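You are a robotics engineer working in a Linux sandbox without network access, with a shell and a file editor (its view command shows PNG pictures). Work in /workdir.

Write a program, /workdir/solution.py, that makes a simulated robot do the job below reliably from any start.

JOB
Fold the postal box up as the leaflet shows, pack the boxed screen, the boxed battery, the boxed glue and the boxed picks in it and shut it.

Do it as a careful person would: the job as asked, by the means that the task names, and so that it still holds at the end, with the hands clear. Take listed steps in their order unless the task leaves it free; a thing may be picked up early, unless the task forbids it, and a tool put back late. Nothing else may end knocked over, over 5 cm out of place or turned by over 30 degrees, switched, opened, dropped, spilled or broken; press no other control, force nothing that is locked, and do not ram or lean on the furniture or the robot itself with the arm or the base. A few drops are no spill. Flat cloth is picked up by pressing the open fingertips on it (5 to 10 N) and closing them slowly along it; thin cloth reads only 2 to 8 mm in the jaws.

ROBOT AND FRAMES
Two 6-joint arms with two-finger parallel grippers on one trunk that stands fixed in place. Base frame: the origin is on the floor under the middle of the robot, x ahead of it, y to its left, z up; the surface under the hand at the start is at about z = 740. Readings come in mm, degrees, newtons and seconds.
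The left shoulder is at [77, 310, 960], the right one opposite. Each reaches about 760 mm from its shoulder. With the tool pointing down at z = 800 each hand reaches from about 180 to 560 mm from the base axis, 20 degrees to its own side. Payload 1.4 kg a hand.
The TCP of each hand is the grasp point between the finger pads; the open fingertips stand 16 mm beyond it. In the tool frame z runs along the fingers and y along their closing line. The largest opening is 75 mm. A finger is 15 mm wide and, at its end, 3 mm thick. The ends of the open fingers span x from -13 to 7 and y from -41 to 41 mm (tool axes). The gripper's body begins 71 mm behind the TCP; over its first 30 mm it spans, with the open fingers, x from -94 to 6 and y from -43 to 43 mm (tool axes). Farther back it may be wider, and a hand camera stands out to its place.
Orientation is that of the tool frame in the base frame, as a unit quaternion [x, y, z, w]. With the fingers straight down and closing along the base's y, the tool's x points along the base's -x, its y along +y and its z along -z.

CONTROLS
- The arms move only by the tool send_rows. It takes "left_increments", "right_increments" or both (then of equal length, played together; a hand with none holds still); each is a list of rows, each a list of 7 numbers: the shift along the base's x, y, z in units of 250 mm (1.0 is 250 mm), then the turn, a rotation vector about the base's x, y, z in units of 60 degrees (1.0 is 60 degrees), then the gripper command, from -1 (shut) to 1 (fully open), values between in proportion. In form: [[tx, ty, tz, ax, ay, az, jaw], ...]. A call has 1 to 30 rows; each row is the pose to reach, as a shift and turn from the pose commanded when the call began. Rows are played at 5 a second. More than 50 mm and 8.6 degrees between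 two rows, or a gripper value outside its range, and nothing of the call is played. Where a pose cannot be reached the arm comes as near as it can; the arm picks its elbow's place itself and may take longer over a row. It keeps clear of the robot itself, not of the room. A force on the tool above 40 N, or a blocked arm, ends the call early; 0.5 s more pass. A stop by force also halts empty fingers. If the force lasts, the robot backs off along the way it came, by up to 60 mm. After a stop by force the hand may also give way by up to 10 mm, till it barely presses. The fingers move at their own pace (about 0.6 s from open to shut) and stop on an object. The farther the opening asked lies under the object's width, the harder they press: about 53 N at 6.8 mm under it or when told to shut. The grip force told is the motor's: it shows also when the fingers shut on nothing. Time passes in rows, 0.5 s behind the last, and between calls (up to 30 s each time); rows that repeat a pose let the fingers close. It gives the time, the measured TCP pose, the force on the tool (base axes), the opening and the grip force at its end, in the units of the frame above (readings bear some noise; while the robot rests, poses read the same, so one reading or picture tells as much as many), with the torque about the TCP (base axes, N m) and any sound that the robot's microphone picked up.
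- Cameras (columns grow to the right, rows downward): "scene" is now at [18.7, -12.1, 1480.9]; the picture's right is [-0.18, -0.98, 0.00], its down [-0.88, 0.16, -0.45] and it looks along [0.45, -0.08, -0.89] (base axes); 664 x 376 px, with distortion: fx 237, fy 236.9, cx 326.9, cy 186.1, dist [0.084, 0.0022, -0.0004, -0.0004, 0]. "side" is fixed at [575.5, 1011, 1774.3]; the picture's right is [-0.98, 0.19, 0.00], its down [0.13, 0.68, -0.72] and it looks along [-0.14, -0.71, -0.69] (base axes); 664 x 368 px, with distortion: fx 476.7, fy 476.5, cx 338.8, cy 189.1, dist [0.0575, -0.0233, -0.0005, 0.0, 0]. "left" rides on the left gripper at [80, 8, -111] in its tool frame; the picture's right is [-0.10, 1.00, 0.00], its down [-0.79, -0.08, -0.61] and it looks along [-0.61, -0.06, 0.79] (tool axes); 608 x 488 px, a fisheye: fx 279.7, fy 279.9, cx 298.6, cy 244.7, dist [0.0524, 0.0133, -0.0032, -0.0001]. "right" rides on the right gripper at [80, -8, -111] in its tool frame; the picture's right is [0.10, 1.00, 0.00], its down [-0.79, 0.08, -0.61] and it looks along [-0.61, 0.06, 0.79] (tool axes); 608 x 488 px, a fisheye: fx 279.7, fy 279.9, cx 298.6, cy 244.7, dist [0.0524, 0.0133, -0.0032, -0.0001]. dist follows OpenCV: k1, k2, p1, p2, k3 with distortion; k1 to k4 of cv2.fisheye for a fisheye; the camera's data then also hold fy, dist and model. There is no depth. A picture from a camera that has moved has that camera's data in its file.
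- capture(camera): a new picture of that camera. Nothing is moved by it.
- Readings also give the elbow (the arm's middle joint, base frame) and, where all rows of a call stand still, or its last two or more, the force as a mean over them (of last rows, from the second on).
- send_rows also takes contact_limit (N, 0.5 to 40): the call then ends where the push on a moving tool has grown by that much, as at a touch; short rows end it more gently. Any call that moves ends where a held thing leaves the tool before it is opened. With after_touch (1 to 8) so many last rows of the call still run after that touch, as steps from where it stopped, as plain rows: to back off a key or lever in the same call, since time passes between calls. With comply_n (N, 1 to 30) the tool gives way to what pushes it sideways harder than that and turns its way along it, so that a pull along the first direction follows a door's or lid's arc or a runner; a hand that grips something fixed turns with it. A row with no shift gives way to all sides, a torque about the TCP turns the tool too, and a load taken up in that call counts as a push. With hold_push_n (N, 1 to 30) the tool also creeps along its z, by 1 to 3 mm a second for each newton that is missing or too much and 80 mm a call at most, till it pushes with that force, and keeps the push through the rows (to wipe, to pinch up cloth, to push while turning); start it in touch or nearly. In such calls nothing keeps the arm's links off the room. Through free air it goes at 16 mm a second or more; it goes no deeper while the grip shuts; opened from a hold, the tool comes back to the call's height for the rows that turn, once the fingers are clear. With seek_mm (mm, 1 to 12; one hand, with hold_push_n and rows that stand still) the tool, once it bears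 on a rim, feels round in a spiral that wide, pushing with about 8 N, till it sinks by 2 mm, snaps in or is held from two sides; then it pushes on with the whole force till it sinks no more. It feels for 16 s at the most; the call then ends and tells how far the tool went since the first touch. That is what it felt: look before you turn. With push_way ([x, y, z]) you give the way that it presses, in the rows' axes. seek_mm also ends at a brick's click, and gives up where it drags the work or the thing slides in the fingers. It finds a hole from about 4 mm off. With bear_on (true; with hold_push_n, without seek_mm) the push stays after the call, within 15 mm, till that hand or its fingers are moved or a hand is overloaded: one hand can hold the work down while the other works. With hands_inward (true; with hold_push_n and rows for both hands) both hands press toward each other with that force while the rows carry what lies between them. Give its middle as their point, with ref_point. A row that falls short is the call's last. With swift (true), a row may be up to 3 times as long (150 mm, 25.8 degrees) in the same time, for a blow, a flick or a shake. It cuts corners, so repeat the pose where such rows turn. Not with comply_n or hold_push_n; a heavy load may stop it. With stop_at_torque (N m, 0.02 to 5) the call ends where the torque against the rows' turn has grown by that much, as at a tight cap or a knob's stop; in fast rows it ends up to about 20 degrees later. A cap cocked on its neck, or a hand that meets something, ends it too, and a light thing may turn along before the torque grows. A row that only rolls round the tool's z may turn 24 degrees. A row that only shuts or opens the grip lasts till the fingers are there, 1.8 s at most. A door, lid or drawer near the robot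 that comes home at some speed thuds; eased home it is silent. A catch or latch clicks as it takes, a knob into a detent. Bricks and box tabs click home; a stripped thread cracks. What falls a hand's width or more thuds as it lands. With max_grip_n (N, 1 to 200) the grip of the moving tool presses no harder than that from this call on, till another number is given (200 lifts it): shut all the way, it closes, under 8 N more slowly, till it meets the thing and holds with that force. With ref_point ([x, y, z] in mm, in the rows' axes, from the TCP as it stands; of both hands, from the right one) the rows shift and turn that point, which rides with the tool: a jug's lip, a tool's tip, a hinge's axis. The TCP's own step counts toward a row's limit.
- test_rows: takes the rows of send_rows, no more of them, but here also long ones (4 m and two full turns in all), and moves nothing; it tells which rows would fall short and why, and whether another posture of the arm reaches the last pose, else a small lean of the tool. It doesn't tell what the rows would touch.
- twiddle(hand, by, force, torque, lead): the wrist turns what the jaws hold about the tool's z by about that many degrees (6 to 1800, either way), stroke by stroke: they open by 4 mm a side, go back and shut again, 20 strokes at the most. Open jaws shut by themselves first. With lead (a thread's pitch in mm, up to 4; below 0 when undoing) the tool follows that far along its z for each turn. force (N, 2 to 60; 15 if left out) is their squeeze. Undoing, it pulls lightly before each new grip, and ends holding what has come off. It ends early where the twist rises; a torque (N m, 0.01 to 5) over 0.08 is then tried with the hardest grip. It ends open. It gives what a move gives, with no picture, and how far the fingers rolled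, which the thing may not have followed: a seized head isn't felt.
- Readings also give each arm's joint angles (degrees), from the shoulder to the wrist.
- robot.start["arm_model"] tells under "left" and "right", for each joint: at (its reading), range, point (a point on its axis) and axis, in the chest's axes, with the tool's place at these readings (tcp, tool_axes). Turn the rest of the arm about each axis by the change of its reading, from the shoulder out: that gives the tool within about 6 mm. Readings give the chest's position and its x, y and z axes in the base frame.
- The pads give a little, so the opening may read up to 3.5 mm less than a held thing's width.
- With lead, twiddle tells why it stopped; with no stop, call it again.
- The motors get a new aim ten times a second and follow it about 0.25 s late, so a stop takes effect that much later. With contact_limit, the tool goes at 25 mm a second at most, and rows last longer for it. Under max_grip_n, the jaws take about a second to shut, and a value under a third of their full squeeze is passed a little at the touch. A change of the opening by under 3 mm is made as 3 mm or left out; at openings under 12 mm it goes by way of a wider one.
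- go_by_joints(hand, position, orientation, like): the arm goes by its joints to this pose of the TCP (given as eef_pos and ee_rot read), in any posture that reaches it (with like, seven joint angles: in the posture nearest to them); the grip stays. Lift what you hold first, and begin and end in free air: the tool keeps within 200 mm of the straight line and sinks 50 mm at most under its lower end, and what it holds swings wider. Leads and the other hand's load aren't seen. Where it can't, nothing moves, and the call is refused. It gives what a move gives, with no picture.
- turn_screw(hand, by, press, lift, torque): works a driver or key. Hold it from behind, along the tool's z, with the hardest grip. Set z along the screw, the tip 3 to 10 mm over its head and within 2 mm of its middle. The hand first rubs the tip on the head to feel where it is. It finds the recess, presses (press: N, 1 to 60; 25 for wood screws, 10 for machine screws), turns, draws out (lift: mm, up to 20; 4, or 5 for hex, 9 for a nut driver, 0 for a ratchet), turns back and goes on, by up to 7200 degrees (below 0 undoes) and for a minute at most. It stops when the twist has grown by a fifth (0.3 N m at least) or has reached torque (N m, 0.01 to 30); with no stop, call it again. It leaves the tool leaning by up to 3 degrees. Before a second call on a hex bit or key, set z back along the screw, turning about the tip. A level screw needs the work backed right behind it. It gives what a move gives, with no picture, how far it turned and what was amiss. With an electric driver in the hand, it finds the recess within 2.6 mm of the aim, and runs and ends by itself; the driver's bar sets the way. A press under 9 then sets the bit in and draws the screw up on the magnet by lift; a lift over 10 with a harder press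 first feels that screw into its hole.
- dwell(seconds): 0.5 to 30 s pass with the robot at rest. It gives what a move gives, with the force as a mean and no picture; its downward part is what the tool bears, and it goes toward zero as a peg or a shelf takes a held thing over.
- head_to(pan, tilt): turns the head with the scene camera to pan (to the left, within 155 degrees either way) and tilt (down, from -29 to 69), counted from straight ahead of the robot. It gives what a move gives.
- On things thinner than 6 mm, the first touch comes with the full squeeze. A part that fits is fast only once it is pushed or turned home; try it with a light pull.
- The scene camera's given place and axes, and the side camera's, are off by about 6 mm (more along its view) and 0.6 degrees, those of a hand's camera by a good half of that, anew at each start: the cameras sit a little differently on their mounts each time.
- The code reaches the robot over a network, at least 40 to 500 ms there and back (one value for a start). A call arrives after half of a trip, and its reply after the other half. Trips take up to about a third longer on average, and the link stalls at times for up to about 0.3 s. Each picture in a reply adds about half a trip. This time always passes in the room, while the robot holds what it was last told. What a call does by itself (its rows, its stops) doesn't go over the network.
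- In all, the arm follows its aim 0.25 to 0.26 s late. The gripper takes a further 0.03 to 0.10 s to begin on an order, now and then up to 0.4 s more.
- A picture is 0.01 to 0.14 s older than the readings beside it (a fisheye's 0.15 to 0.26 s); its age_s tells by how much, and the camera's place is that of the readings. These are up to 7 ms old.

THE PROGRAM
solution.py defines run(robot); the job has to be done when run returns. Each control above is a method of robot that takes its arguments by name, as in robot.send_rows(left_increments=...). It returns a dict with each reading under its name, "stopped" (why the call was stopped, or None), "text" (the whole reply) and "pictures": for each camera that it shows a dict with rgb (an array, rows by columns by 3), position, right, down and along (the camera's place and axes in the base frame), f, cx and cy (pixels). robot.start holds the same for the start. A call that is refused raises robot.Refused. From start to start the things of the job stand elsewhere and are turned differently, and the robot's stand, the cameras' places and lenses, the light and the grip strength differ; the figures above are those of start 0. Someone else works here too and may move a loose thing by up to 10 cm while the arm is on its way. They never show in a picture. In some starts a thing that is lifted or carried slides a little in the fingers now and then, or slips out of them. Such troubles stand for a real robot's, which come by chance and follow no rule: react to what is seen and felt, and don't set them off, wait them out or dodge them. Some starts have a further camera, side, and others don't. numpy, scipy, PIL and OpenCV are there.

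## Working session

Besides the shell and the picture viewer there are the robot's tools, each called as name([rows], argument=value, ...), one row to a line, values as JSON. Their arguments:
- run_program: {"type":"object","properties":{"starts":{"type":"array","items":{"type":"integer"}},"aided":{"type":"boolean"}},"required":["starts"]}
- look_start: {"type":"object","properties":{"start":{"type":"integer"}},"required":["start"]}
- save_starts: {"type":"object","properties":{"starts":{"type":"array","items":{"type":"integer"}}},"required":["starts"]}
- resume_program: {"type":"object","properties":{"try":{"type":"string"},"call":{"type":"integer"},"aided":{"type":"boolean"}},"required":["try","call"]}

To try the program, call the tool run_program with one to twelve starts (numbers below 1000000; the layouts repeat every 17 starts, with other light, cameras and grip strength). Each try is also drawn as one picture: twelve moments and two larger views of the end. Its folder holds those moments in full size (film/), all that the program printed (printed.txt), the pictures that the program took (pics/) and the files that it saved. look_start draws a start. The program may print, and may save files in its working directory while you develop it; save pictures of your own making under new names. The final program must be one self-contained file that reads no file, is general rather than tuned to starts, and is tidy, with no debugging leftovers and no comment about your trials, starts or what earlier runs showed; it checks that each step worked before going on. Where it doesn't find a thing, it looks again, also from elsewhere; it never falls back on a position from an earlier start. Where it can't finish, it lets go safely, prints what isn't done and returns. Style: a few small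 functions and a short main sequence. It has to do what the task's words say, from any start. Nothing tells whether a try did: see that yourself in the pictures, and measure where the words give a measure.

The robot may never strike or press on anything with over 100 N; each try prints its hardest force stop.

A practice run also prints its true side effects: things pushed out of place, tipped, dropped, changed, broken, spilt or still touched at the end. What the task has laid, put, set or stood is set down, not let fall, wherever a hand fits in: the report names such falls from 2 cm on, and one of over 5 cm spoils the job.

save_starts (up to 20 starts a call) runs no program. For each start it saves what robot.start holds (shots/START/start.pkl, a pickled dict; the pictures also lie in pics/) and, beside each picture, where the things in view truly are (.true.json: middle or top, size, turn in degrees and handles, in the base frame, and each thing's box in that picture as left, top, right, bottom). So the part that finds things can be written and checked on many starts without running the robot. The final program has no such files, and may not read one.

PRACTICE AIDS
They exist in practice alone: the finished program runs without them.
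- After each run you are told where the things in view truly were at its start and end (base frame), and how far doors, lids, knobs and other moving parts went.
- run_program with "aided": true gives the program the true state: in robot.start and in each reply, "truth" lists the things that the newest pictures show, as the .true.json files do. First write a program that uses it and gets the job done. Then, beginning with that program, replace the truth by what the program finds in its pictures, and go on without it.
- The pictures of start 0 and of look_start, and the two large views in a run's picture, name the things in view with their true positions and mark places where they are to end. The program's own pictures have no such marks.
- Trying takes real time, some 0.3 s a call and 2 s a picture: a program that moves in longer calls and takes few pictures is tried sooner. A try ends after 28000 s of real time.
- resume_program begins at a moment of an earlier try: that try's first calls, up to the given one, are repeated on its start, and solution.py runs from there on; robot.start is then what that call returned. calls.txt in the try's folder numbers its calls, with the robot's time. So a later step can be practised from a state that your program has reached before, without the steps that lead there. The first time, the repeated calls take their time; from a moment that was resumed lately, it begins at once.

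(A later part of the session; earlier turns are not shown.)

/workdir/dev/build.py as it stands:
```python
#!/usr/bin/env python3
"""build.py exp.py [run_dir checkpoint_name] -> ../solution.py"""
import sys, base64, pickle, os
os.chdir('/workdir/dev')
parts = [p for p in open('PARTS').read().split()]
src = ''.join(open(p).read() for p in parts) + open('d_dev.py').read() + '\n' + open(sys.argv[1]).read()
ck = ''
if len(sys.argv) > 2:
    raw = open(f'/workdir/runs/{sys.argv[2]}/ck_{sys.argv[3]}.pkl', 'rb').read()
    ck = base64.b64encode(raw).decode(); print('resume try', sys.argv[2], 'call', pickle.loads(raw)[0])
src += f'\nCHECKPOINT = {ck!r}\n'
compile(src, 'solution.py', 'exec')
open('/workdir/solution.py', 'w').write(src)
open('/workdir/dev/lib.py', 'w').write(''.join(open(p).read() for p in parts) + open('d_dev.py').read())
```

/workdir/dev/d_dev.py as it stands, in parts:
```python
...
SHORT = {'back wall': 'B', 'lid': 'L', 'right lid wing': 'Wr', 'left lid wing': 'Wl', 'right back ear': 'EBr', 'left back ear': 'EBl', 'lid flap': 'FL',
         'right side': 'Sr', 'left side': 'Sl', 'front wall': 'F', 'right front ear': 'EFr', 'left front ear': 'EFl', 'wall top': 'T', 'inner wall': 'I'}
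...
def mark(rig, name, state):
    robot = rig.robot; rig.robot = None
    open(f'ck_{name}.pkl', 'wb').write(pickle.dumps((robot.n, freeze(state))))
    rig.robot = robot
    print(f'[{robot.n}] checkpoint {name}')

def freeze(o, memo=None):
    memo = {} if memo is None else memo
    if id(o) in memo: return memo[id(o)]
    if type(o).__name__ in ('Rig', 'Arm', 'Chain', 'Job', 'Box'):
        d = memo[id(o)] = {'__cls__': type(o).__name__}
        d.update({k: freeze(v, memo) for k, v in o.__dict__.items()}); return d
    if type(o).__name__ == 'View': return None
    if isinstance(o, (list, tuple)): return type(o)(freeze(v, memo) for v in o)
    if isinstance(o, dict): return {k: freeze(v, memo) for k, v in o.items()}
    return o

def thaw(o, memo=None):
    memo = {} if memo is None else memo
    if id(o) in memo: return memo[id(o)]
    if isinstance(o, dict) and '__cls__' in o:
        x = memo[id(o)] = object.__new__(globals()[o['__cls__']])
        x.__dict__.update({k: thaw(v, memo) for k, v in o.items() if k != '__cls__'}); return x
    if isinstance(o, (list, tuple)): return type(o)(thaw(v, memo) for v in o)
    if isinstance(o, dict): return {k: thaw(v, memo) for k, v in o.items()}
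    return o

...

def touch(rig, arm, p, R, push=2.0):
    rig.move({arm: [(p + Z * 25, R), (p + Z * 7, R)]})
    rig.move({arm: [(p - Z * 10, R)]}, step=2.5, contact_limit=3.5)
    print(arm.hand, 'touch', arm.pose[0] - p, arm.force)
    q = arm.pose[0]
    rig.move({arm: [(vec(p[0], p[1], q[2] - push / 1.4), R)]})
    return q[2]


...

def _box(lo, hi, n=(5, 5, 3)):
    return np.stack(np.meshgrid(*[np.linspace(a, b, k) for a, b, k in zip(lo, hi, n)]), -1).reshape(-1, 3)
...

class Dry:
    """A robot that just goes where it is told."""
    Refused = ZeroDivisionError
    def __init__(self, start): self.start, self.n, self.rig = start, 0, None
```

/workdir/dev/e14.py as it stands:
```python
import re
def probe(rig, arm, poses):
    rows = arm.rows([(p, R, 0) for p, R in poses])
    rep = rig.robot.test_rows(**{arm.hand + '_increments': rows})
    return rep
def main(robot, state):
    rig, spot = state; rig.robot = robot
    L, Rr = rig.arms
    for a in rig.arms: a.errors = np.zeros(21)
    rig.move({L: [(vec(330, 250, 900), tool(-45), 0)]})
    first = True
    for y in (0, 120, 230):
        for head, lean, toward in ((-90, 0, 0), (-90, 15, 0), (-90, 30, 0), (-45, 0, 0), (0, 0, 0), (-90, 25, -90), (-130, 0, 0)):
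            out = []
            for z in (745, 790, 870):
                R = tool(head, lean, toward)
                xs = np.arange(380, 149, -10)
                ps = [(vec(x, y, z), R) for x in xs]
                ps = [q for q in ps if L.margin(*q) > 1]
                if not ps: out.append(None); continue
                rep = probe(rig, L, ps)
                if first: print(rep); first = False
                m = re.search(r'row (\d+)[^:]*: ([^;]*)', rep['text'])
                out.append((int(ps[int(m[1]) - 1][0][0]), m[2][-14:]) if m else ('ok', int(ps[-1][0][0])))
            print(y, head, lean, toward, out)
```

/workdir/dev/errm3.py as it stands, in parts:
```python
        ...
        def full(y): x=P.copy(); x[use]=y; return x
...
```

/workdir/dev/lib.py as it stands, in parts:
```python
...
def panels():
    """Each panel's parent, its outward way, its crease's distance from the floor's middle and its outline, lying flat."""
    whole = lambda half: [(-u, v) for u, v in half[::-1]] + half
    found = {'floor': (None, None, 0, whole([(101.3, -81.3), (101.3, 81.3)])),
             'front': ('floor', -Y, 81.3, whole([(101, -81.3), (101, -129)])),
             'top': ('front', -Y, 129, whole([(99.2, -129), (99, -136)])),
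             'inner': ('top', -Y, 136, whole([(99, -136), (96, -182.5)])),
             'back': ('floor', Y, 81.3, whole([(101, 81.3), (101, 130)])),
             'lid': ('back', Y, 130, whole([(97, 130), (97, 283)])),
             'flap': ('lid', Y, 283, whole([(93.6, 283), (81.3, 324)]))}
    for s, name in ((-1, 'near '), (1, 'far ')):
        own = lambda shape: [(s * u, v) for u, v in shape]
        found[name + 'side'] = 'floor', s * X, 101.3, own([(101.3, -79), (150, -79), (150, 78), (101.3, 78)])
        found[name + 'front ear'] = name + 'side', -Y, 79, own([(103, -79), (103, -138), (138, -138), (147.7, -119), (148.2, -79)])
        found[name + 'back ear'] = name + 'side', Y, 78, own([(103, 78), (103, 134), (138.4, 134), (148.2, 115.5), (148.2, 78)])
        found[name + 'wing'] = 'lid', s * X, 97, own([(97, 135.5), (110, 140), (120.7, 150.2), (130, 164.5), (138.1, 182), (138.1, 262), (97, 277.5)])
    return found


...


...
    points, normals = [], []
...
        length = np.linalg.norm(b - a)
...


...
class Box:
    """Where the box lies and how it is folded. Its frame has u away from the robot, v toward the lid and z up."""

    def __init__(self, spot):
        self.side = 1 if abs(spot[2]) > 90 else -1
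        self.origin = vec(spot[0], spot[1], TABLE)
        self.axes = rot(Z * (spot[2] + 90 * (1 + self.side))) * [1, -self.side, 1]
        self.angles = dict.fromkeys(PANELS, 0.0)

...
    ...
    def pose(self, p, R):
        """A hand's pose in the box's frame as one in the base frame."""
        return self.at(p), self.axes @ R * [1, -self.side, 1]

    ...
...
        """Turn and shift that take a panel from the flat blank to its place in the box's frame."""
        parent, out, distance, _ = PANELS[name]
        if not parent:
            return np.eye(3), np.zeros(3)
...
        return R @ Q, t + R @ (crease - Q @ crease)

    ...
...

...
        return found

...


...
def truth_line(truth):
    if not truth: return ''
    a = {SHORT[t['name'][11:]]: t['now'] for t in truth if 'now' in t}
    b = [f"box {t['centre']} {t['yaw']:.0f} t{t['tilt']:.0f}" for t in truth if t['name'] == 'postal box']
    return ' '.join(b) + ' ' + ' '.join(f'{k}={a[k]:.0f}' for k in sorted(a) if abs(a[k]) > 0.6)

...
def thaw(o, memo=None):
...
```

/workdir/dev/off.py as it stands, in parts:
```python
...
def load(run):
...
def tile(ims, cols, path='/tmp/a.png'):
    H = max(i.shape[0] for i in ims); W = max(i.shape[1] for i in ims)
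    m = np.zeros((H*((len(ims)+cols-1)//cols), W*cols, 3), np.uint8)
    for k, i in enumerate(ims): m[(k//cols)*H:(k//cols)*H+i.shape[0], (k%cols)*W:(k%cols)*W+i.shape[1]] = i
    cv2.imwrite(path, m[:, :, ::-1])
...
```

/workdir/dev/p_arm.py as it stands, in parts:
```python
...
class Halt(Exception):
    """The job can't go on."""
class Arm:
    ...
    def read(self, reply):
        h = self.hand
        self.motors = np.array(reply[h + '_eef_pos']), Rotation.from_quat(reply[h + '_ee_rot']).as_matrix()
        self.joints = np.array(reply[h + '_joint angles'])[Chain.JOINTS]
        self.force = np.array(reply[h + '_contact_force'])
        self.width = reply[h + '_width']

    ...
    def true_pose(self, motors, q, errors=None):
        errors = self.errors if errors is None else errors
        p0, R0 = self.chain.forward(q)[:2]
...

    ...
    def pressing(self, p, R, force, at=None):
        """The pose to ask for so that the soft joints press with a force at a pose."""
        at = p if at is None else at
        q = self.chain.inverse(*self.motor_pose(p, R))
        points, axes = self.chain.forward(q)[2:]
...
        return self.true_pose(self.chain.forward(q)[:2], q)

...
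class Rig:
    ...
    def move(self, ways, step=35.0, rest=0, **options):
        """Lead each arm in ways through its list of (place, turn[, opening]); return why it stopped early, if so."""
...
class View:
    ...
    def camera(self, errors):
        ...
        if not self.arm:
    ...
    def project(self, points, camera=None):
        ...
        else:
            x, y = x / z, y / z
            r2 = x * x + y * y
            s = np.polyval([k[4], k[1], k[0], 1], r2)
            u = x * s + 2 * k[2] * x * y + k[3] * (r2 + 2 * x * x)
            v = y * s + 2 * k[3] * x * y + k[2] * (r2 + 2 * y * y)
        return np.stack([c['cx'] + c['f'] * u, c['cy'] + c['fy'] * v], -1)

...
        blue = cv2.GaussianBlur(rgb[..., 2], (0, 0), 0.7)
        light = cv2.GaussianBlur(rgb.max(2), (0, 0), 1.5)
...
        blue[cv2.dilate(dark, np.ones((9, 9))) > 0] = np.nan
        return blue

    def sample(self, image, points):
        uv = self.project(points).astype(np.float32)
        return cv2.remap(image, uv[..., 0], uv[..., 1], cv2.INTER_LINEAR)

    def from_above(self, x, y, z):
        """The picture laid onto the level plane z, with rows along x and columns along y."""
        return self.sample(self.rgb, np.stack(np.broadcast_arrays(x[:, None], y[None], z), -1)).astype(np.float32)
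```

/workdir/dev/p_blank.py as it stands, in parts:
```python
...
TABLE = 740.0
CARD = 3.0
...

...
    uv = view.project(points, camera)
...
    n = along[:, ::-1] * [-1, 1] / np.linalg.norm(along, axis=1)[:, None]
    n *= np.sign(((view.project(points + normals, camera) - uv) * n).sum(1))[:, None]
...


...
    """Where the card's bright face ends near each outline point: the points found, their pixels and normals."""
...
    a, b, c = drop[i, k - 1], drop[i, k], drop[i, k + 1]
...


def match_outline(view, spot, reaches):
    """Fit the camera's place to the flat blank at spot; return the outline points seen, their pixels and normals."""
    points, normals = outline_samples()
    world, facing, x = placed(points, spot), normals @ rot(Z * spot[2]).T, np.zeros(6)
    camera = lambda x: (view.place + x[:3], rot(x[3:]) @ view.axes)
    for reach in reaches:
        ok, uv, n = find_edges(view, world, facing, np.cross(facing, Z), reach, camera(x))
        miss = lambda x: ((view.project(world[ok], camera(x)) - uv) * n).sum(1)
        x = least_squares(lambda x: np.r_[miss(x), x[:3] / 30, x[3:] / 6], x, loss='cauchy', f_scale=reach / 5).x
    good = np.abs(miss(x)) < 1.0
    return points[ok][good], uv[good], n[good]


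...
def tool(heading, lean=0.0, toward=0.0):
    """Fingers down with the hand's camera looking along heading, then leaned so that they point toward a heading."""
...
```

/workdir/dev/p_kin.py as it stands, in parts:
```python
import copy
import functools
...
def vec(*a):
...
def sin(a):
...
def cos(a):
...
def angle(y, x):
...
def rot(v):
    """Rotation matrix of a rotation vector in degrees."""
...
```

View /tmp/a.png

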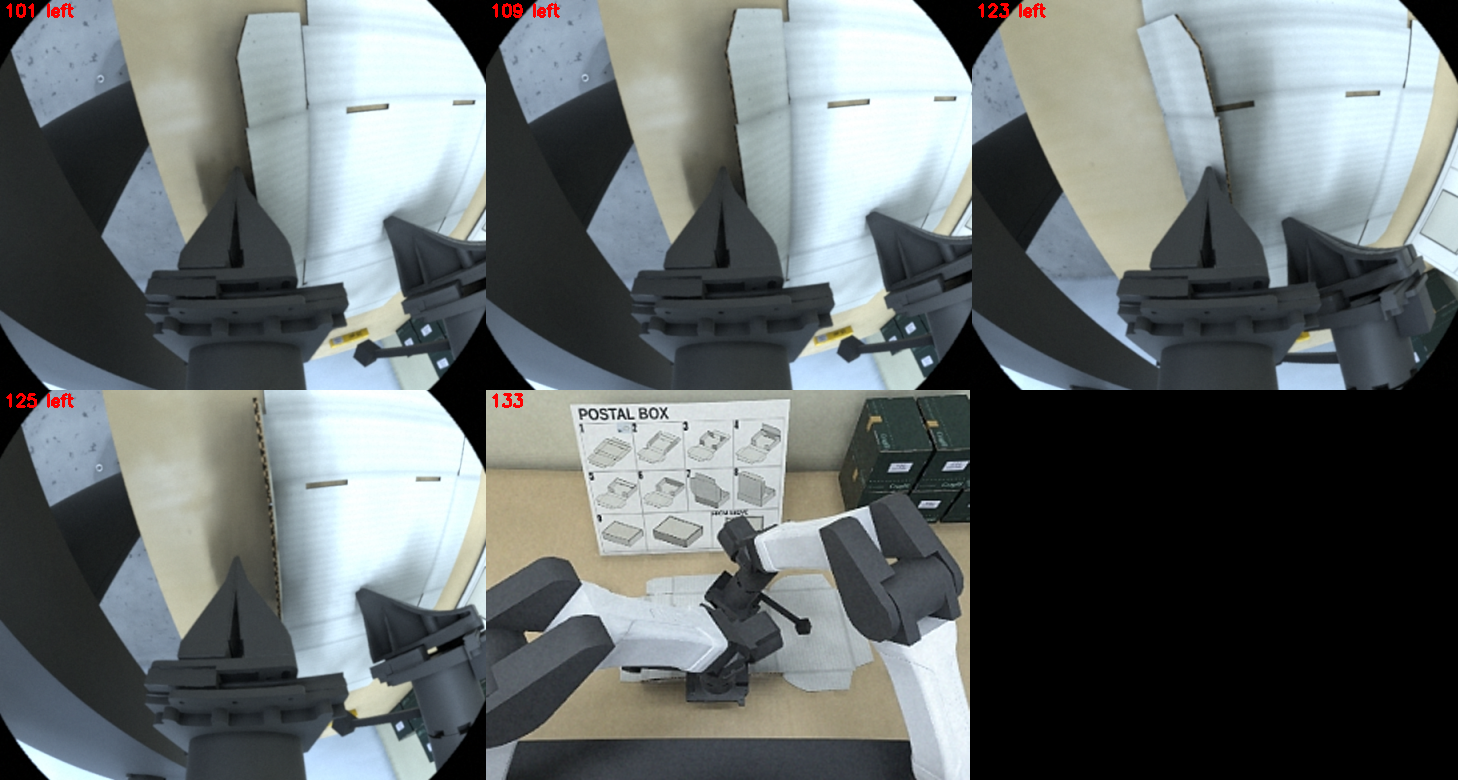

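```bash
cd /workdir/dev
rm NOTES_tmp
cat > p_box.py <<'E'


# ---------------------------------------------------------------- the box

def panels():
    """Each panel's parent, its outward way, its crease's distance from the floor's middle and its outline, lying flat."""
    whole = lambda half: [(-u, v) for u, v in half[::-1]] + half
    found = {'floor': (None, None, 0, whole([(101.3, -81.3), (101.3, 81.3)])),
             'front': ('floor', -Y, 81.3, whole([(101, -81.3), (101, -129)])),
             'top': ('front', -Y, 129, whole([(99.2, -129), (99, -136)])),
             'inner': ('top', -Y, 136, whole([(99, -136), (96, -182.5)])),
             'back': ('floor', Y, 81.3, whole([(101, 81.3), (101, 130)])),
             'lid': ('back', Y, 130, whole([(97, 130), (97, 283)])),
             'flap': ('lid', Y, 283, whole([(93.6, 283), (81.3, 324)]))}
    for s, name in ((-1, 'near '), (1, 'far ')):
        own = lambda shape: [(s * u, v) for u, v in shape]
        found[name + 'side'] = 'floor', s * X, 101.3, own([(101.3, -79), (150, -79), (150, 78), (101.3, 78)])
        found[name + 'front ear'] = name + 'side', -Y, 79, own([(103, -79), (103, -138), (138, -138), (147.7, -119), (148.2, -79)])
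        found[name + 'back ear'] = name + 'side', Y, 78, own([(103, 78), (103, 134), (138.4, 134), (148.2, 115.5), (148.2, 78)])
        found[name + 'wing'] = 'lid', s * X, 97, own([(97, 135.5), (110, 140), (120.7, 150.2), (130, 164.5), (138.1, 182), (138.1, 262), (97, 277.5)])
    return found


def borders(shape):
    """Starts, ends and outward normals of a convex outline's sides."""
    a = np.c_[shape, np.full(len(shape), CARD / 2)]
    b = np.roll(a, -1, 0)
    n = np.cross(b - a, Z) / np.linalg.norm(b - a, axis=1)[:, None]
    return a, b, n * np.sign(((a - a.mean(0)) * n).sum(1))[:, None]


def rim(name, step=5.0):
    """Points along a flat panel's outline, their outward normals, and whether they lie on a cut edge."""
    points, normals = [], []
    for a, b, n in zip(*BORDERS[name]):
        length = np.linalg.norm(b - a)
        for d in np.arange(3, length - 2.9, step):
            points.append(a + (b - a) * d / length)
            normals.append(n)
    points, normals = np.array(points), np.array(normals)
    joined = [other for other in PANELS if PANELS[other][0] == name or other == PANELS[name][0]]
    return points, normals, ~np.any([covers(other, points + normals) for other in joined], 0)


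def covers(name, points):
    a, _, n = BORDERS[name]
    return (points @ n.T <= (a * n).sum(1)).all(1)


PANELS = panels()
BORDERS = {name: borders(PANELS[name][3]) for name in PANELS}
RIMS = {name: rim(name) for name in PANELS}


class Box:
    """Where the box lies and how it is folded. Its frame has u away from the robot, v toward the lid and z up."""

    def __init__(self, spot):
        self.side = 1 if abs(spot[2]) > 90 else -1
        self.origin = vec(spot[0], spot[1], TABLE)
        self.axes = rot(Z * (spot[2] + 90 * (1 + self.side))) * [1, -self.side, 1]
        self.angles = dict.fromkeys(PANELS, 0.0)

    def at(self, p):
        return self.origin + np.asarray(p, float) @ self.axes.T

    def pose(self, p, R):
        """A hand's pose in the box's frame as one in the base frame."""
        return self.at(p), self.axes @ R * [1, -self.side, 1]

    def local(self, p):
        return (p - self.origin) @ self.axes

    @property
    def turn(self):
        return angle(self.axes[1, 0], self.axes[0, 0])

    def folding(self, name):
        """Turn and shift that take a panel from the flat blank to its place in the box's frame."""
        parent, out, distance, _ = PANELS[name]
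        if not parent:
            return np.eye(3), np.zeros(3)
        R, t = self.folding(parent)
        Q, crease = rot(np.cross(out, Z) * self.angles[name]), out * distance + Z * CARD / 2
        return R @ Q, t + R @ (crease - Q @ crease)

    def on(self, name, p):
        R, t = self.folding(name)
        return np.asarray(p, float) @ R.T + t

    def changed(self, shift=(0, 0, 0), turn=(0, 0, 0), angles=()):
        other = copy.copy(self)
        other.origin, other.axes = self.origin + shift, rot(turn) @ self.axes
        other.angles = {**self.angles, **dict(angles)}
        return other

    def nearest_card(self, eye, points):
        """How far short of each point the line of sight meets card; very negative if it never does."""
        depth = np.full(len(points), -1e6)
        for name in PANELS:
            R, t = self.folding(name)
            e, p = (eye - t) @ R, (points - t) @ R
            s = (CARD / 2 - e[2]) / (p[:, 2] - e[2] + 1e-9)
            hit = covers(name, e + s[:, None] * (p - e)) & (s > 0)
            depth[hit] = np.maximum(depth, (1 - s) * np.linalg.norm(p - e, axis=1))[hit]
        return depth

    def edges(self, eye, names=PANELS):
        """The outline points that show as the end of a bright face: per panel, their flat places and normals."""
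        eye, found = self.local(eye), {}
        for name in names:
            (R, t), (points, normals, cut) = self.folding(name), RIMS[name]
            rays = (eye - t) @ R - points
            rays /= np.linalg.norm(rays, axis=1)[:, None]
            face = points + np.sign(rays[:, 2:]) * Z * CARD / 2
            probes = np.vstack([face - 2 * normals, face + 3 * normals, face + 9 * normals]) @ R.T + t
            inside, close, farther = self.nearest_card(eye, probes).reshape(3, -1)
            marked = (np.maximum(close, farther) < -1e5) | cut & ((rays * normals).sum(1) > 0.3) & (close < -2)
            seen = marked & (inside < 1) & (np.abs(rays[:, 2]) > 0.2)
            if seen.any():
                found[name] = face[seen], normals[seen]
        return found

    def placed(self, edges):
        """Edge points, their normals and their tangents in the base frame."""
        parts = [np.empty((3, 0, 3))]
        for name, (points, normals) in edges.items():
            R, t = self.folding(name)
            parts.append(np.stack([points @ R.T + t, normals @ R.T, np.cross(normals, Z) @ R.T]))
        points, normals, tangents = np.concatenate(parts, 1) @ self.axes.T
        return self.origin + points, normals, tangents
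E
python3 - <<'E'
import re
s=open('/workdir/dev/p_blank.py').read()
old=s[s.index('def find_edges'):s.index('def match_outline')]
new='''def edge_profiles(view, points, normals, tangents, reach, camera=None):
    """The drop in brightness along a line across each edge: the lines' pixels, their ways and the drops."""
    uv = view.project(points, camera)
    along = view.project(points + tangents, camera) - uv
    n = along[:, ::-1] * [-1, 1] / np.linalg.norm(along, axis=1)[:, None]
    n *= np.sign(((view.project(points + normals, camera) - uv) * n).sum(1))[:, None]
    line = (uv[:, None] + np.arange(-reach - 1, reach + 1.01, 0.5)[:, None] * n[:, None]).astype(np.float32)
    profile = cv2.remap(view.blue, line[..., 0], line[..., 1], cv2.INTER_LINEAR, borderValue=np.nan)
    return line[:, 1:-1], n, (profile[:, :-2] - profile[:, 2:]) / (profile[:, 1:-1] + 30)


def find_edges(*where):
    """Where the card's bright face ends near each outline point: the points found, their pixels and normals."""
    line, n, drop = edge_profiles(*where)
    drop = np.nan_to_num(drop)
    i, k = np.arange(len(n)), drop[:, 1:-1].argmax(1) + 1
    a, b, c = drop[i, k - 1], drop[i, k], drop[i, k + 1]
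    ok = (b > 0.03) & (a > 0) & (c > 0) & (b >= a) & (b >= c)
    shift = 0.25 * (a - c) / np.minimum(a - 2 * b + c, -1e-9)
    return ok, (line[i, k] + shift[:, None] * n)[ok], n[ok]


'''
print(old)
s=s.replace(old,new).replace("find_edges(view, world, facing, reach, camera(x))","find_edges(view, world, facing, np.cross(facing, Z), reach, camera(x))")
open('/workdir/dev/p_blank.py','w').write(s)
s=open('/workdir/dev/p_arm.py').read()
s=s.replace('''    def sample(self, image, points):''','''    @functools.cached_property
    def blue(self):
        """The blue channel, in which card stands out most, with the robot's dark hands blanked out."""
        rgb = self.rgb.astype(np.float32)
        blue = cv2.GaussianBlur(rgb[..., 2], (0, 0), 0.7)
        light = cv2.GaussianBlur(rgb.max(2), (0, 0), 1.5)
        dark = cv2.morphologyEx((light < 0.42 * np.percentile(light, 90)).astype(np.uint8), cv2.MORPH_OPEN, np.ones((7, 7)))
        blue[cv2.dilate(dark, np.ones((9, 9))) > 0] = np.nan
        return blue

    def sample(self, image, points):''')
s=s.replace('''        q = q + np.degrees((np.cross((at - points) / 1000, force) * axes).sum(1) / self.STIFFNESS)
''','''        give = np.degrees(1 / self.STIFFNESS) + np.r_[0, self.errors[6:10], 0]
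        q = q + give * (np.cross((at - points) / 1000, force) * axes).sum(1)
''')
open('/workdir/dev/p_arm.py','w').write(s)
E
cat > p_see.py <<'E'


# ---------------------------------------------------------------- seeing the box

def register(view, box, loose=(), reaches=(12, 7, 4, 3)):
    """Fit the box's pose and its loose creases to a picture; return the box and the share of its edges that fit."""
    spread = np.r_[8, 8, 1.2, 0.3, 0.3, 3, [12] * len(loose)]
    moved = lambda x: box.changed(x[:3], x[3:6], {name: box.angles[name] + a for name, a in zip(loose, x[6:])})
    x = np.zeros(len(spread))
    for reach in reaches:
        edges = moved(x).edges(view.place)
        ok, uv, n = find_edges(view, *moved(x).placed(edges), reach)
        if ok.sum() < 20:
            return box, 0.0
        miss = lambda x: ((view.project(moved(x).placed(edges)[0][ok]) - uv) * n).sum(1)
        soft = lambda d, scale: np.sign(d) * scale * np.sqrt(np.log1p((d / scale) ** 2))
        x = least_squares(lambda x: np.r_[soft(miss(x), reach / 4) * 0.3, x / spread], x, x_scale=spread, max_nfev=6).x
    in_sight = np.isfinite(edge_profiles(view, *moved(x).placed(edges), 1)[2]).all(1)
    return moved(x), (np.abs(miss(x)) < 1.5).sum() / max(in_sight.sum(), 40)


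def measure(view, box, name, low, high, step=2.0):
    """The angle of one crease at which the edges that it carries show best, and how well they show."""
    carried = {name}
    for other in PANELS:
        if PANELS[other][0] in carried:
            carried.add(other)
    angles, scores = np.arange(low, high + 0.1, step), []
    for a in angles:
        bent = box.changed(angles={name: a})
        edges = bent.edges(view.place, sorted(carried))
        drop = edge_profiles(view, *bent.placed(edges), 1)[2] if edges else np.empty((0, 1))
        drop = drop[np.isfinite(drop).all(1)].max(1)
        scores.append(np.clip(drop / 0.1, 0, 1).sum() / (len(drop) + 8))
    scores = cv2.GaussianBlur(np.array(scores)[None], (3, 1), 0.5)[0]
    return angles[scores.argmax()], scores.max()
E
echo "p_kin.py p_arm.py p_blank.py p_box.py p_see.py" > PARTS
cat >> off.py <<'E'
def overlay(v, box, sc=1.0):
    im = cv2.resize(np.ascontiguousarray(v.rgb), None, fx=sc, fy=sc, interpolation=cv2.INTER_CUBIC)
    P = box.placed(box.edges(v.place))[0]
    for u in v.project(P): cv2.circle(im, tuple(np.round(((u + .5) * sc - .5) * 16).astype(int).tolist()), 14, (255, 0, 0), -1, cv2.LINE_AA, 4)
    cv2.putText(im, str(v.n), (4, 16), 0, 0.55, (255, 0, 0), 2)
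    return im
E
python3 build.py e14.py
cat > t1.py <<'E'
from off import *
import time
rig, V = load('020_start3')
spot = vec(403, 4, -177); box = Box(spot); ims = []
for v in V:
    if not v.arm: continue
    t = time.time()
    b, q = register(v, box.changed(angles={'near side': -80}))
    a, s = measure(v, b, 'near side', -4, 150)
    b2, q2 = register(v, b.changed(angles={'near side': a}), ['near side'], (4, 3))
    print(v.n, truth_line(v.truth), '|', b.origin, round(b.turn, 1), round(q, 2), a, round(s, 2), '|', b2.origin, round(b2.turn, 1), round(b2.angles['near side'], 1), round(q2, 2), round(time.time() - t, 1))
    if v.n in (101, 123): ims.append(overlay(v, b2, 1.2))
tile(ims, 2)
E
python3 t1.py
```

```text
def find_edges(view, points, normals, reach, camera=None):
    """Where the card's bright face ends near each outline point: the points found, their pixels and normals."""
    rgb = view.rgb.astype(np.float32)
    blue = cv2.GaussianBlur(rgb[..., 2], (0, 0), 0.7)
    light = cv2.GaussianBlur(rgb.max(2), (0, 0), 1.5)
    dark = cv2.morphologyEx((light < 0.42 * np.percentile(light, 90)).astype(np.uint8), cv2.MORPH_OPEN, np.ones((4, 4)))
    blue[cv2.dilate(dark, np.ones((9, 9))) > 0] = np.nan
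    uv = view.project(points, camera)
    along = view.project(points + np.cross(normals, Z), camera) - uv
    n = along[:, ::-1] * [-1, 1] / np.linalg.norm(along, axis=1)[:, None]
    n *= np.sign(((view.project(points + normals, camera) - uv) * n).sum(1))[:, None]
    s = np.arange(-reach - 1, reach + 1.01, 0.5)
    line = (uv[:, None] + s[:, None] * n[:, None]).astype(np.float32)
    profile = cv2.remap(blue, line[..., 0], line[..., 1], cv2.INTER_LINEAR, borderValue=np.nan)
    drop = np.nan_to_num(profile[:, :-2] - profile[:, 2:])
    i, k = np.arange(len(uv)), drop[:, 1:-1].argmax(1) + 1
    a, b, c = drop[i, k - 1], drop[i, k], drop[i, k + 1]
    ok = (b > 5) & (a > 0) & (c > 0) & (b >= a) & (b >= c)
    shift = s[k + 1] + 0.25 * (a - c) / np.minimum(a - 2 * b + c, -1e-6)
    return ok, (uv + shift[:, None] * n)[ok], n[ok]



99 box [403.0, 4.0, 741.0] -177 t0 Sr=36 | [405.8   4.2 740.6] 5.7 0.5 132.0 0.23 | [404.5   5.4 741.2] 5.3 131.7 0.58 0.8
101 box [403.0, 4.0, 741.0] -177 t0 Sr=22 | [398.8   8.1 741. ] 4.0 0.61 24.0 0.5 | [399.1   7.8 741.1] 4.2 22.1 1.02 0.9
103 box [403.0, 4.0, 741.0] -177 t0 Sr=49 | [405.2   5.3 740.6] 5.3 0.51 150.0 0.23 | [404.6   6.2 741. ] 5.1 150.9 0.67 0.8
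105 box [403.0, 4.0, 741.0] -177 t0 Sr=22 | [399.7   5.  740.5] 4.1 0.57 136.0 0.36 | [399.7   4.2 740.5] 5.1 134.9 0.66 0.9
107 box [403.0, 4.0, 741.0] -177 t0 Sr=65 | [407.    6.8 740. ] 3.9 0.53 56.0 0.35 | [406.7   9.2 740.1] 3.8 56.1 0.92 0.8
109 box [403.0, 4.0, 741.0] -177 t0 Sr=31 | [398.7   8.7 740.6] 3.9 0.56 30.0 0.49 | [398.8   8.1 740.6] 4.0 30.3 1.0 0.8
111 box [404.0, 4.0, 741.0] -177 t0 Sr=79 | [404.6   4.8 740.4] 3.9 0.83 74.0 0.39 | [405.1   4.6 740.4] 3.7 73.1 0.81 0.8
113 box [404.0, 4.0, 741.0] -177 t0 Sr=42 | [400.8   7.5 740.6] 3.8 0.47 38.0 0.42 | [399.8   8.3 740.9] 4.0 39.8 1.0 0.9
115 box [404.0, 4.0, 741.0] -177 t0 Sr=97 | [405.3   3.9 740.1] 3.7 0.92 102.0 0.19 | [405.2   3.5 740.3] 3.9 101.5 0.91 0.8
117 box [404.0, 4.0, 741.0] -177 t0 Sr=52 | [402.3   5.7 740.3] 3.8 0.57 132.0 0.23 | [402.3   5.4 740.4] 4.0 132.8 0.58 0.8
119 box [404.0, 4.0, 741.0] -177 t0 Sr=118 | [402.3   4.1 741.1] 4.2 0.76 120.0 0.44 | [402.7   5.4 741. ] 4.3 119.7 0.81 0.8
121 box [404.0, 4.0, 741.0] -177 t0 Sr=64 | [402.6   3.4 740.2] 3.7 0.83 144.0 0.23 | [403.5   2.5 740. ] 3.9 144.6 0.57 0.8
123 box [404.0, 4.0, 741.0] -177 t0 EBr=-5 EFr=-5 Sr=137 | [401.3   3.8 740.7] 3.9 0.67 134.0 0.35 | [401.2   3.9 740.8] 3.9 136.0 0.63 0.8
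125 box [404.0, 4.0, 741.0] -177 t0 EBr=-1 EFr=-1 Sr=76 | [403.3   3.6 740.1] 3.7 0.81 66.0 0.13 | [403.6   3.1 740. ] 3.7 66.4 0.94 0.8
127 box [404.0, 4.0, 741.0] -177 t0 EBr=-1 EFr=-1 Sr=76 | [403.5   3.3 739.9] 3.8 0.82 66.0 0.11 | [403.6   3.6 739.9] 3.7 65.9 0.94 0.8
129 box [404.0, 4.0, 741.0] -177 t0 EBr=-1 EFr=-1 Sr=76 | [403.4   3.7 740. ] 3.7 0.73 66.0 0.19 | [403.5   3.  740. ] 3.7 68.5 0.94 0.8
131 box [404.0, 4.0, 741.0] -177 t0 EBr=-1 EFr=-1 Sr=76 | [403.4   4.  739.9] 3.7 0.79 66.0 0.15 | [403.4   4.4 739.9] 3.7 67.1 0.95 0.8
```

View /tmp/a.png

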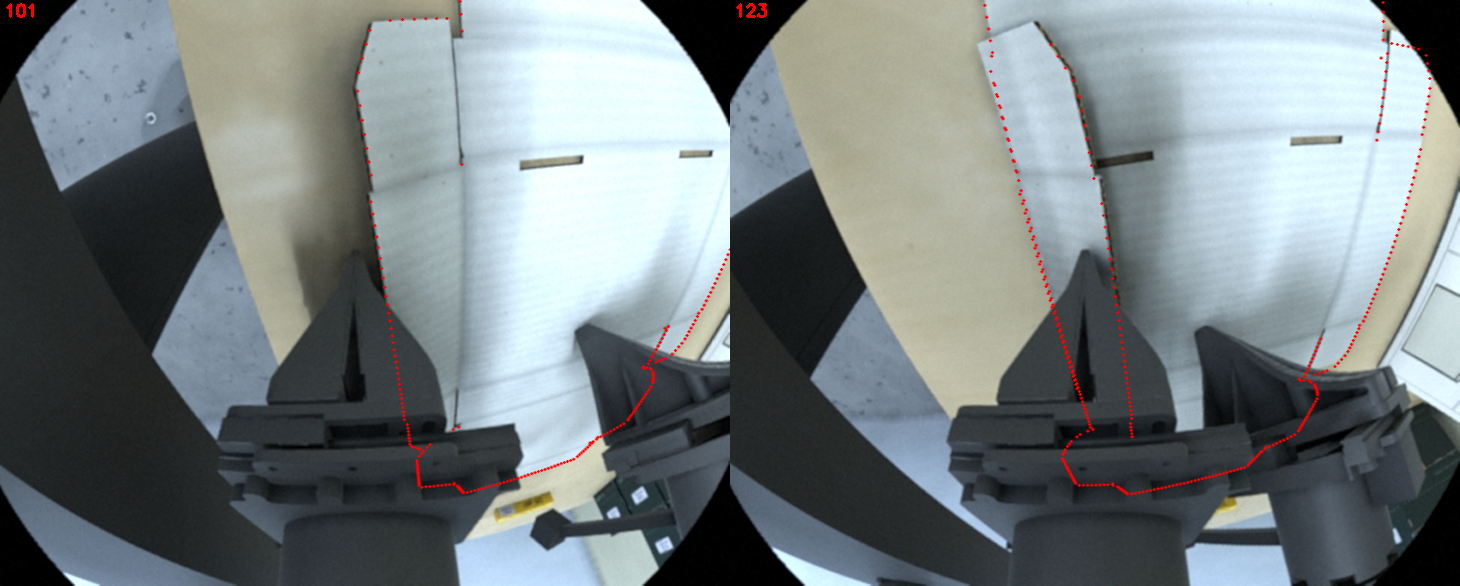

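```bash
cd /workdir/dev; cat > t2.py <<'E'
from off import *
import glob
for run in ('008_start3',):
    rig, V = load(run)
    n, st = pickle.load(open(f'/workdir/runs/{run}/ck_cal.pkl', 'rb')); r2, spot = thaw(st)
    rig.left.errors, rig.right.errors, rig.scene_errors = r2.left.errors, r2.right.errors, r2.scene_errors
    box = Box(spot); print(spot)
    for v in V:
        v.place, v.axes = v.camera(v.arm.errors if v.arm else rig.scene_errors)
        b, q = register(v, box)
        tip = v.arm.true_pose(v.motors, v.joints)[0] if v.arm else box.origin
        print(v.n, v.arm and v.arm.hand, box.local(tip), 'err at tip', box.local(tip) - b.local(tip), round(b.turn - box.turn, 2), round(q, 2))
E
python3 t2.py
```

```text
[ 387.1    7.5 -177.2]
3 None [0. 0. 0.] err at tip [-0.  -0.2  0.3] -0.08 1.0
5 left [ -88.2 -236.5  157.8] err at tip [ 0.2 -0.4  0.1] -0.3 0.96
7 left [ -6.6 -69.1 100.1] err at tip [-0.5 -0.   0.2] -0.23 0.94
9 left [48.5 51.2 96.2] err at tip [-1.2  1.1 -0.5] -0.24 1.0
11 left [56.5 30.  87.1] err at tip [ 0.8 -0.1  0.1] 0.21 0.97
13 left [-41.7  47.8  76.1] err at tip [0.4 0.5 0.7] 0.12 0.96
15 left [-37.9 -75.9  86.2] err at tip [-0.6 -0.6 -0. ] 0.1 0.94
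17 left [-117.7  -76.8   85.3] err at tip [-0.1 -0.3  0.2] 0.12 0.91
19 left [  82.4 -168.8  101.4] err at tip [ 1.1 -0.7  0. ] -0.02 0.88
22 right [-105.1  228.7  163.8] err at tip [ 0.3 -0.6 -0.6] 0.08 0.99
24 right [-19.   63.1 116. ] err at tip [-0.5 -0.1  0.1] 0.01 0.96
26 right [ 48.6 -57.4 108.6] err at tip [-0.6 -0.5  0.4] 0.05 0.89
28 right [ 58.6 -39.9  98. ] err at tip [1.2 1.7 0.4] -0.22 0.79
30 right [-41.9 -58.5  84.7] err at tip [-0.6 -1.   0.4] 0.17 0.91
32 right [-45.   67.1  83.2] err at tip [0.2 2.  0.5] -0.12 0.96
34 right [-127.2   54.8   92.7] err at tip [ 0.2 -0.2 -0.1] 0.1 0.92
36 right [ 68.9 176.6 106.9] err at tip [-0.1  0.2  0. ] -0.14 1.0
46 left [-154.8  -51.3   -0.3] err at tip [ 1.7 -0.2  0.3] 0.25 0.96
48 left [-151.   -50.7   -0.3] err at tip [ 1.3 -0.5  0.3] 0.29 0.96
50 left [-149.3  -51.2    1.1] err at tip [ 2.  -0.9  0.3] 0.2 0.96
52 left [-149.   -52.2    2.2] err at tip [ 2.8 -0.6  0.5] 0.22 0.96
54 left [-145.1  -50.6    8.3] err at tip [ 2.4 -1.   0.5] 0.13 0.95
56 left [-139.6  -50.1   15.5] err at tip [ 2.2 -0.9  0.6] 0.15 0.95
58 left [-126.9  -50.7   29.1] err at tip [ 2.2 -1.3  0.8] 0.1 0.85
60 left [-109.1  -50.8   38.6] err at tip [ 1.9 -1.3  0.6] -0.04 0.96
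62 left [-101.5  -51.1   39.1] err at tip [ 1.5 -1.4  0.4] -0.04 0.92
64 left [-150.8  -50.7   37.7] err at tip [ 0.7 -0.   0.7] -0.07 0.96
66 left [-91.2 -50.2  36.6] err at tip [ 1.6 -1.4  0.2] -0.05 0.93
68 left [-150.7  -51.5   36.1] err at tip [ 0.8 -0.4  0.6] -0.13 0.94
70 left [-79.8 -49.8  32.9] err at tip [ 1.4 -1.2  0.2] -0.05 0.93
72 left [-150.4  -52.2   37. ] err at tip [ 0.6 -0.   0.6] -0.14 0.94
74 left [-72.3 -49.9  25.4] err at tip [ 1.4 -1.5  0.3] -0.05 0.91
76 left [-150.2  -51.6   37.3] err at tip [0.9 0.  0.7] -0.09 0.96
78 left [-150.3  -51.7   37.2] err at tip [ 1.  -0.1  0.6] -0.08 0.95
80 left [-150.3  -51.8   37.3] err at tip [ 1.  -0.2  0.6] -0.09 0.94
82 left [-150.3  -51.6   37.6] err at tip [ 1.1 -0.5  0.5] -0.09 0.94
84 None [0. 0. 0.] err at tip [ 0.5 -0.7  0. ] -0.3 0.68
```

```bash
cd /workdir/dev; cat > p_job.py <<'E'


# ---------------------------------------------------------------- working on the box

Step = collections.namedtuple('Step', 'p R opening force at', defaults=(0.0, None, None))
SIDES = {'near ': -1, 'far ': 1}


def low_corner(R):
    """From the middle of the fingertips to their lowest corner."""
    return R[:, 0] * np.interp(R[2, 0], (-0.1, 0.1), (6, -5))


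class Job:
    """The two arms at the box: one works on the side of its front wall, the other on the side of its lid."""

    def __init__(self, rig, spot):
        self.rig, self.box = rig, Box(spot)
        self.front, self.back = rig.arms[::self.box.side]
        self.front.end, self.back.end = -1, 1

    def way(self, arm, steps):
        """Steps in the box's frame as poses to ask for, with the give under each step's force made up for."""
        way = []
        for s in steps:
            p, R = self.box.pose(s.p, s.R)
            if s.force is not None:
                p, R = arm.pressing(p, R, self.box.axes @ s.force, None if s.at is None else self.box.at(s.at))
            way.append((p, R, s.opening))
        return way

    def go(self, arm, *steps, **options):
        stopped = self.rig.move({arm: self.way(arm, steps)}, **options)
        if stopped:
            raise Halt(f'the {arm.hand} hand was stopped: {stopped}')

    def tip(self, arm):
        return self.box.local(arm.pose[0])

    def travel(self, arm, to, height=110):
        """Up from where the hand is, across and down to a step."""
        p, R = arm.pose
        p, R = self.box.local(p), self.box.axes.T @ R * [1, -self.box.side, 1]
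        self.go(arm, Step(vec(p[0], p[1], max(p[2], height)), R, arm.opening),
                to._replace(p=vec(to.p[0], to.p[1], max(to.p[2], height))), to)

    def clear(self, arm):
        self.travel(arm, Step(vec(-90, 290 * arm.end, 170), tool(-10 * arm.end)))

    def hold(self, arm, u, v, force=25):
        """Press the box's floor onto the table, leaning away from the other hand."""
        p, R = vec(u, v, CARD), tool(0, 35, -90 * arm.end)
        self.travel(arm, Step(p + 20 * Z, R))
        self.go(arm, Step(p, R), Step(p, R, 0, -Z * force), step=8, rest=1)
        arm.held = Step(p, R)

    def release(self, arm):
        self.go(arm, arm.held, arm.held._replace(p=arm.held.p + 20 * Z), step=8)
        self.clear(arm)

    def look(self, arm, v=None, **ranges):
        """Find the box anew from above, and the angles of the named creases within their ranges."""
        self.travel(arm, Step(vec(10, 60 * arm.end if v is None else v, 170), tool(0), 75))
        self.go(arm, Step(vec(10, 60 * arm.end if v is None else v, 170), tool(0), 75), rest=1)
        view, box = self.rig.look(arm), self.box
        box = register(view, box)[0]
        for name, (low, high) in ranges.items():
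            box.angles[name] = measure(view, box, name, low, high)[0]
        loose = [name for name in PANELS if box.angles[name] or name in ranges]
        box, share = register(view, box, loose, (5, 3, 3))
        self.box = self.box.changed((box.origin - self.box.origin) * [1, 1, 0], Z * (box.turn - self.box.turn), box.angles)
        report(self, view, box, share)

    def pinch_up(self, arm, pivot, out, reach, R, rolls):
        """Raise a flat panel: one finger stands at pivot, the other grips the panel's edge, and the hand rolls."""
        def step(roll, span, opening, force=None):
            T = rot(np.cross(out, Z) * roll)
            return Step(pivot + T @ (out * span / 2 - low_corner(R)), T @ R, opening, force, pivot if roll >= 0 else None)

        span = reach + 5
        landed = step(-3, span, span)
        self.travel(arm, landed._replace(p=landed.p + 20 * Z))
        for roll, grip in rolls:
            self.go(arm, landed, step(-3, span, span, -22 * Z), step=8)
            self.go(arm, step(-3, span, 0, -22 * Z), rest=5, max_grip_n=grip)
            width = arm.width
            slide = out * (span - width) / 2
            pivot = pivot + slide
            self.go(arm, *[step(a, width, width - 8, -24 * Z) for a in (0, roll / 2, roll)], step=8)
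            note(self, arm, f'roll {roll} w {width:.1f}')
            self.go(arm, *[step(a, span, span, -12 * Z) for a in (roll, roll, roll / 2, 0)], step=8)
            landed = step(-3, span, span)
        self.go(arm, landed, landed._replace(p=landed.p + 20 * Z), step=8)

    def push_over(self, arm, name, v, R, last):
        """Fold a side wall past upright with the inner face of one open finger."""
        out = PANELS[name][1]
        R = rot(np.cross(out, Z) * -8) @ R

        def step(a, pushing=True, off=0):
            along, up = out * cos(a) + Z * sin(a), Z * cos(a) - out * sin(a)
            p = out * 101.3 + Y * v + Z * CARD / 2 - up * CARD / 2
            p = p + (along * 38 if a > 90 else along * 48.7 - Z * 11) + out * off
            p[2] = max(p[2], 1.5)
            force = up * np.interp(a, (60, 100), (4.2, 5.3)) - along * np.interp(a, (45, 70), (5, 0))
            middle = p - low_corner(R) - R[:, 1] * np.sign(R[:, 1] @ out) * 37.5
            return Step(middle, R, 75, force if pushing else None, p)

        first = self.box.angles[name]
        self.travel(arm, step(first, False, 8), 70)
        self.go(arm, step(first, False), *map(step, np.linspace(first, last, 24)), step=8, rest=2)
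        note(self, arm, 'pushed')
        self.go(arm, *[step(a, False) for a in np.linspace(last, 55, 6)], step=12)

    def raise_side(self, which):
        arm, name, out = self.front, which + 'side', SIDES[which] * X
        R = tool(90, 28, 90)
        self.pinch_up(arm, out * 92.3 + vec(0, -45, CARD), out, 57.7, R, ((18, 14), (30, 10), (35, 10)))
        self.look(arm, **{name: (0, 40)})
        self.clear(arm)
        self.hold(self.back, -10 - 20 * out[0], 55)
        self.push_over(arm, name, -45, R, 133)
        self.release(self.back)
        self.box.angles[name] = 76
        self.look(arm, **{name: (50, 100)})

    def sweep_ear(self, arm, name, last):
        """Fold an ear inward with the shut fingers, well past its place."""
        R = tool(-90 * arm.end, 20, -90 * arm.end)
        s, crease = np.sign(PANELS[name][3][0][0]), PANELS[name][2]

        def step(a, pushing=True, off=0):
            bent = self.box.changed(angles={name: a})
            p, normal = bent.on(name, (s * 135, arm.end * (crease + 38), 0)), bent.folding(name)[0][:, 2]
            thick = 4 * abs(normal[0]) + 10 * abs(normal[1])
            return Step(p - normal * (thick + off), R, 0, normal * 1.5 if pushing else None)

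        first = self.box.angles[name]
        self.travel(arm, step(first, False, 10), 80)
        self.go(arm, *map(step, np.linspace(first, last, 16)), step=10, rest=2)
        note(self, arm, 'swept')
        self.go(arm, *[step(a, False) for a in np.linspace(last, 60, 6)], step=15)

    def fold_ears(self, arm, other, which):
        self.clear(arm)
        self.hold(other, 0, 45 * other.end)
        for side in SIDES:
            self.sweep_ear(arm, side + which, 158)
            self.box.angles[side + which] = 85
        self.release(other)
        self.look(arm, **{side + which: (30, 120) for side in SIDES})
E
sed -i 's/^import copy/import collections\nimport copy/' p_kin.py
echo "p_kin.py p_arm.py p_blank.py p_box.py p_see.py p_job.py" > PARTS
python3 - <<'E'
s=open('/workdir/dev/d_dev.py').read()
s=s[:s.index('def touch(')]+s[s.index('def _box('):s.index('class Dry')]
s=s.replace("if type(o).__name__ == 'View': return None","if type(o).__name__ == 'View': return None\n    if type(o).__name__ == 'Step': return {'__step__': tuple(o)}")
s=s.replace("    if isinstance(o, dict) and '__cls__' in o:","    if isinstance(o, dict) and '__step__' in o: return Step(*o['__step__'])\n    if isinstance(o, dict) and '__cls__' in o:")
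s+='''
def local_names(box):
    n, f = ('r', 'l') if box.side > 0 else ('l', 'r')
    d = {'B': 'back', 'L': 'lid', 'FL': 'flap', 'F': 'front', 'T': 'top', 'I': 'inner'}
    for k, name in (('S', 'side'), ('EF', 'front ear'), ('EB', 'back ear'), ('W', 'wing')):
        d[k + n], d[k + f] = 'near ' + name, 'far ' + name
    return d
def true_angles(box, truth):
    names = local_names(box)
    return {names[SHORT[t['name'][11:]]]: t['now'] for t in truth or [] if 'now' in t}
def abbr(n): return ''.join(w[0] for w in n.split()).upper() if ' ' in n else n
def true_box(truth):
    return ' '.join(f"{t['centre'][0]:.0f},{t['centre'][1]:.0f},{t['centre'][2]:.0f} {t['yaw']:.0f} t{t['tilt']:.0f}" for t in truth or [] if t['name'] == 'postal box')
def report(job, view, box, share):
    t = true_angles(box, job.rig.robot.truth)
    print(f'[{job.rig.robot.n}] look {box.origin} {box.turn:.1f} q{share:.2f} | {true_box(job.rig.robot.truth)} |',
          ' '.join(f"{abbr(n)} {a:.0f}/{t[n]:.0f}" if n in t else f'{abbr(n)} {a:.0f}' for n, a in box.angles.items() if abs(a) > 0.6 or abs(t.get(n, 0)) > 0.6))
NOTES = True
def note(job, arm, text, cams=None):
    if not NOTES: return
    t = {}; last = job.rig.robot.last
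    for a in cams or [arm]:
        job.rig.look(a); t.update(true_angles(job.box, job.rig.robot.truth))
    print(f'[{job.rig.robot.n}] {text}: tip {job.tip(arm)} F {job.box.axes.T @ arm.force} w {arm.width:.1f} g {last[arm.hand + "_finger_force"]:.0f} | {true_box(job.rig.robot.truth)} |',
          ' '.join(f'{abbr(n)} {a:.0f}' for n, a in t.items() if abs(a) > 0.6))
'''
open('/workdir/dev/d_dev.py','w').write(s)
E
cat > e15.py <<'E'
def main(robot, state):
    rig, spot = state; rig.robot = robot
    job = Job(rig, spot)
    job.clear(job.back)
    job.look(job.front)
    for side in SIDES:
        job.raise_side(side)
    mark(rig, 'sides', job)
    job.fold_ears(job.front, job.back, 'front ear')
    job.fold_ears(job.back, job.front, 'back ear')
    mark(rig, 'ears', job)
E
python3 build.py e15.py 008_start3 cal
```

```text
resume try 008_start3 call 37
```

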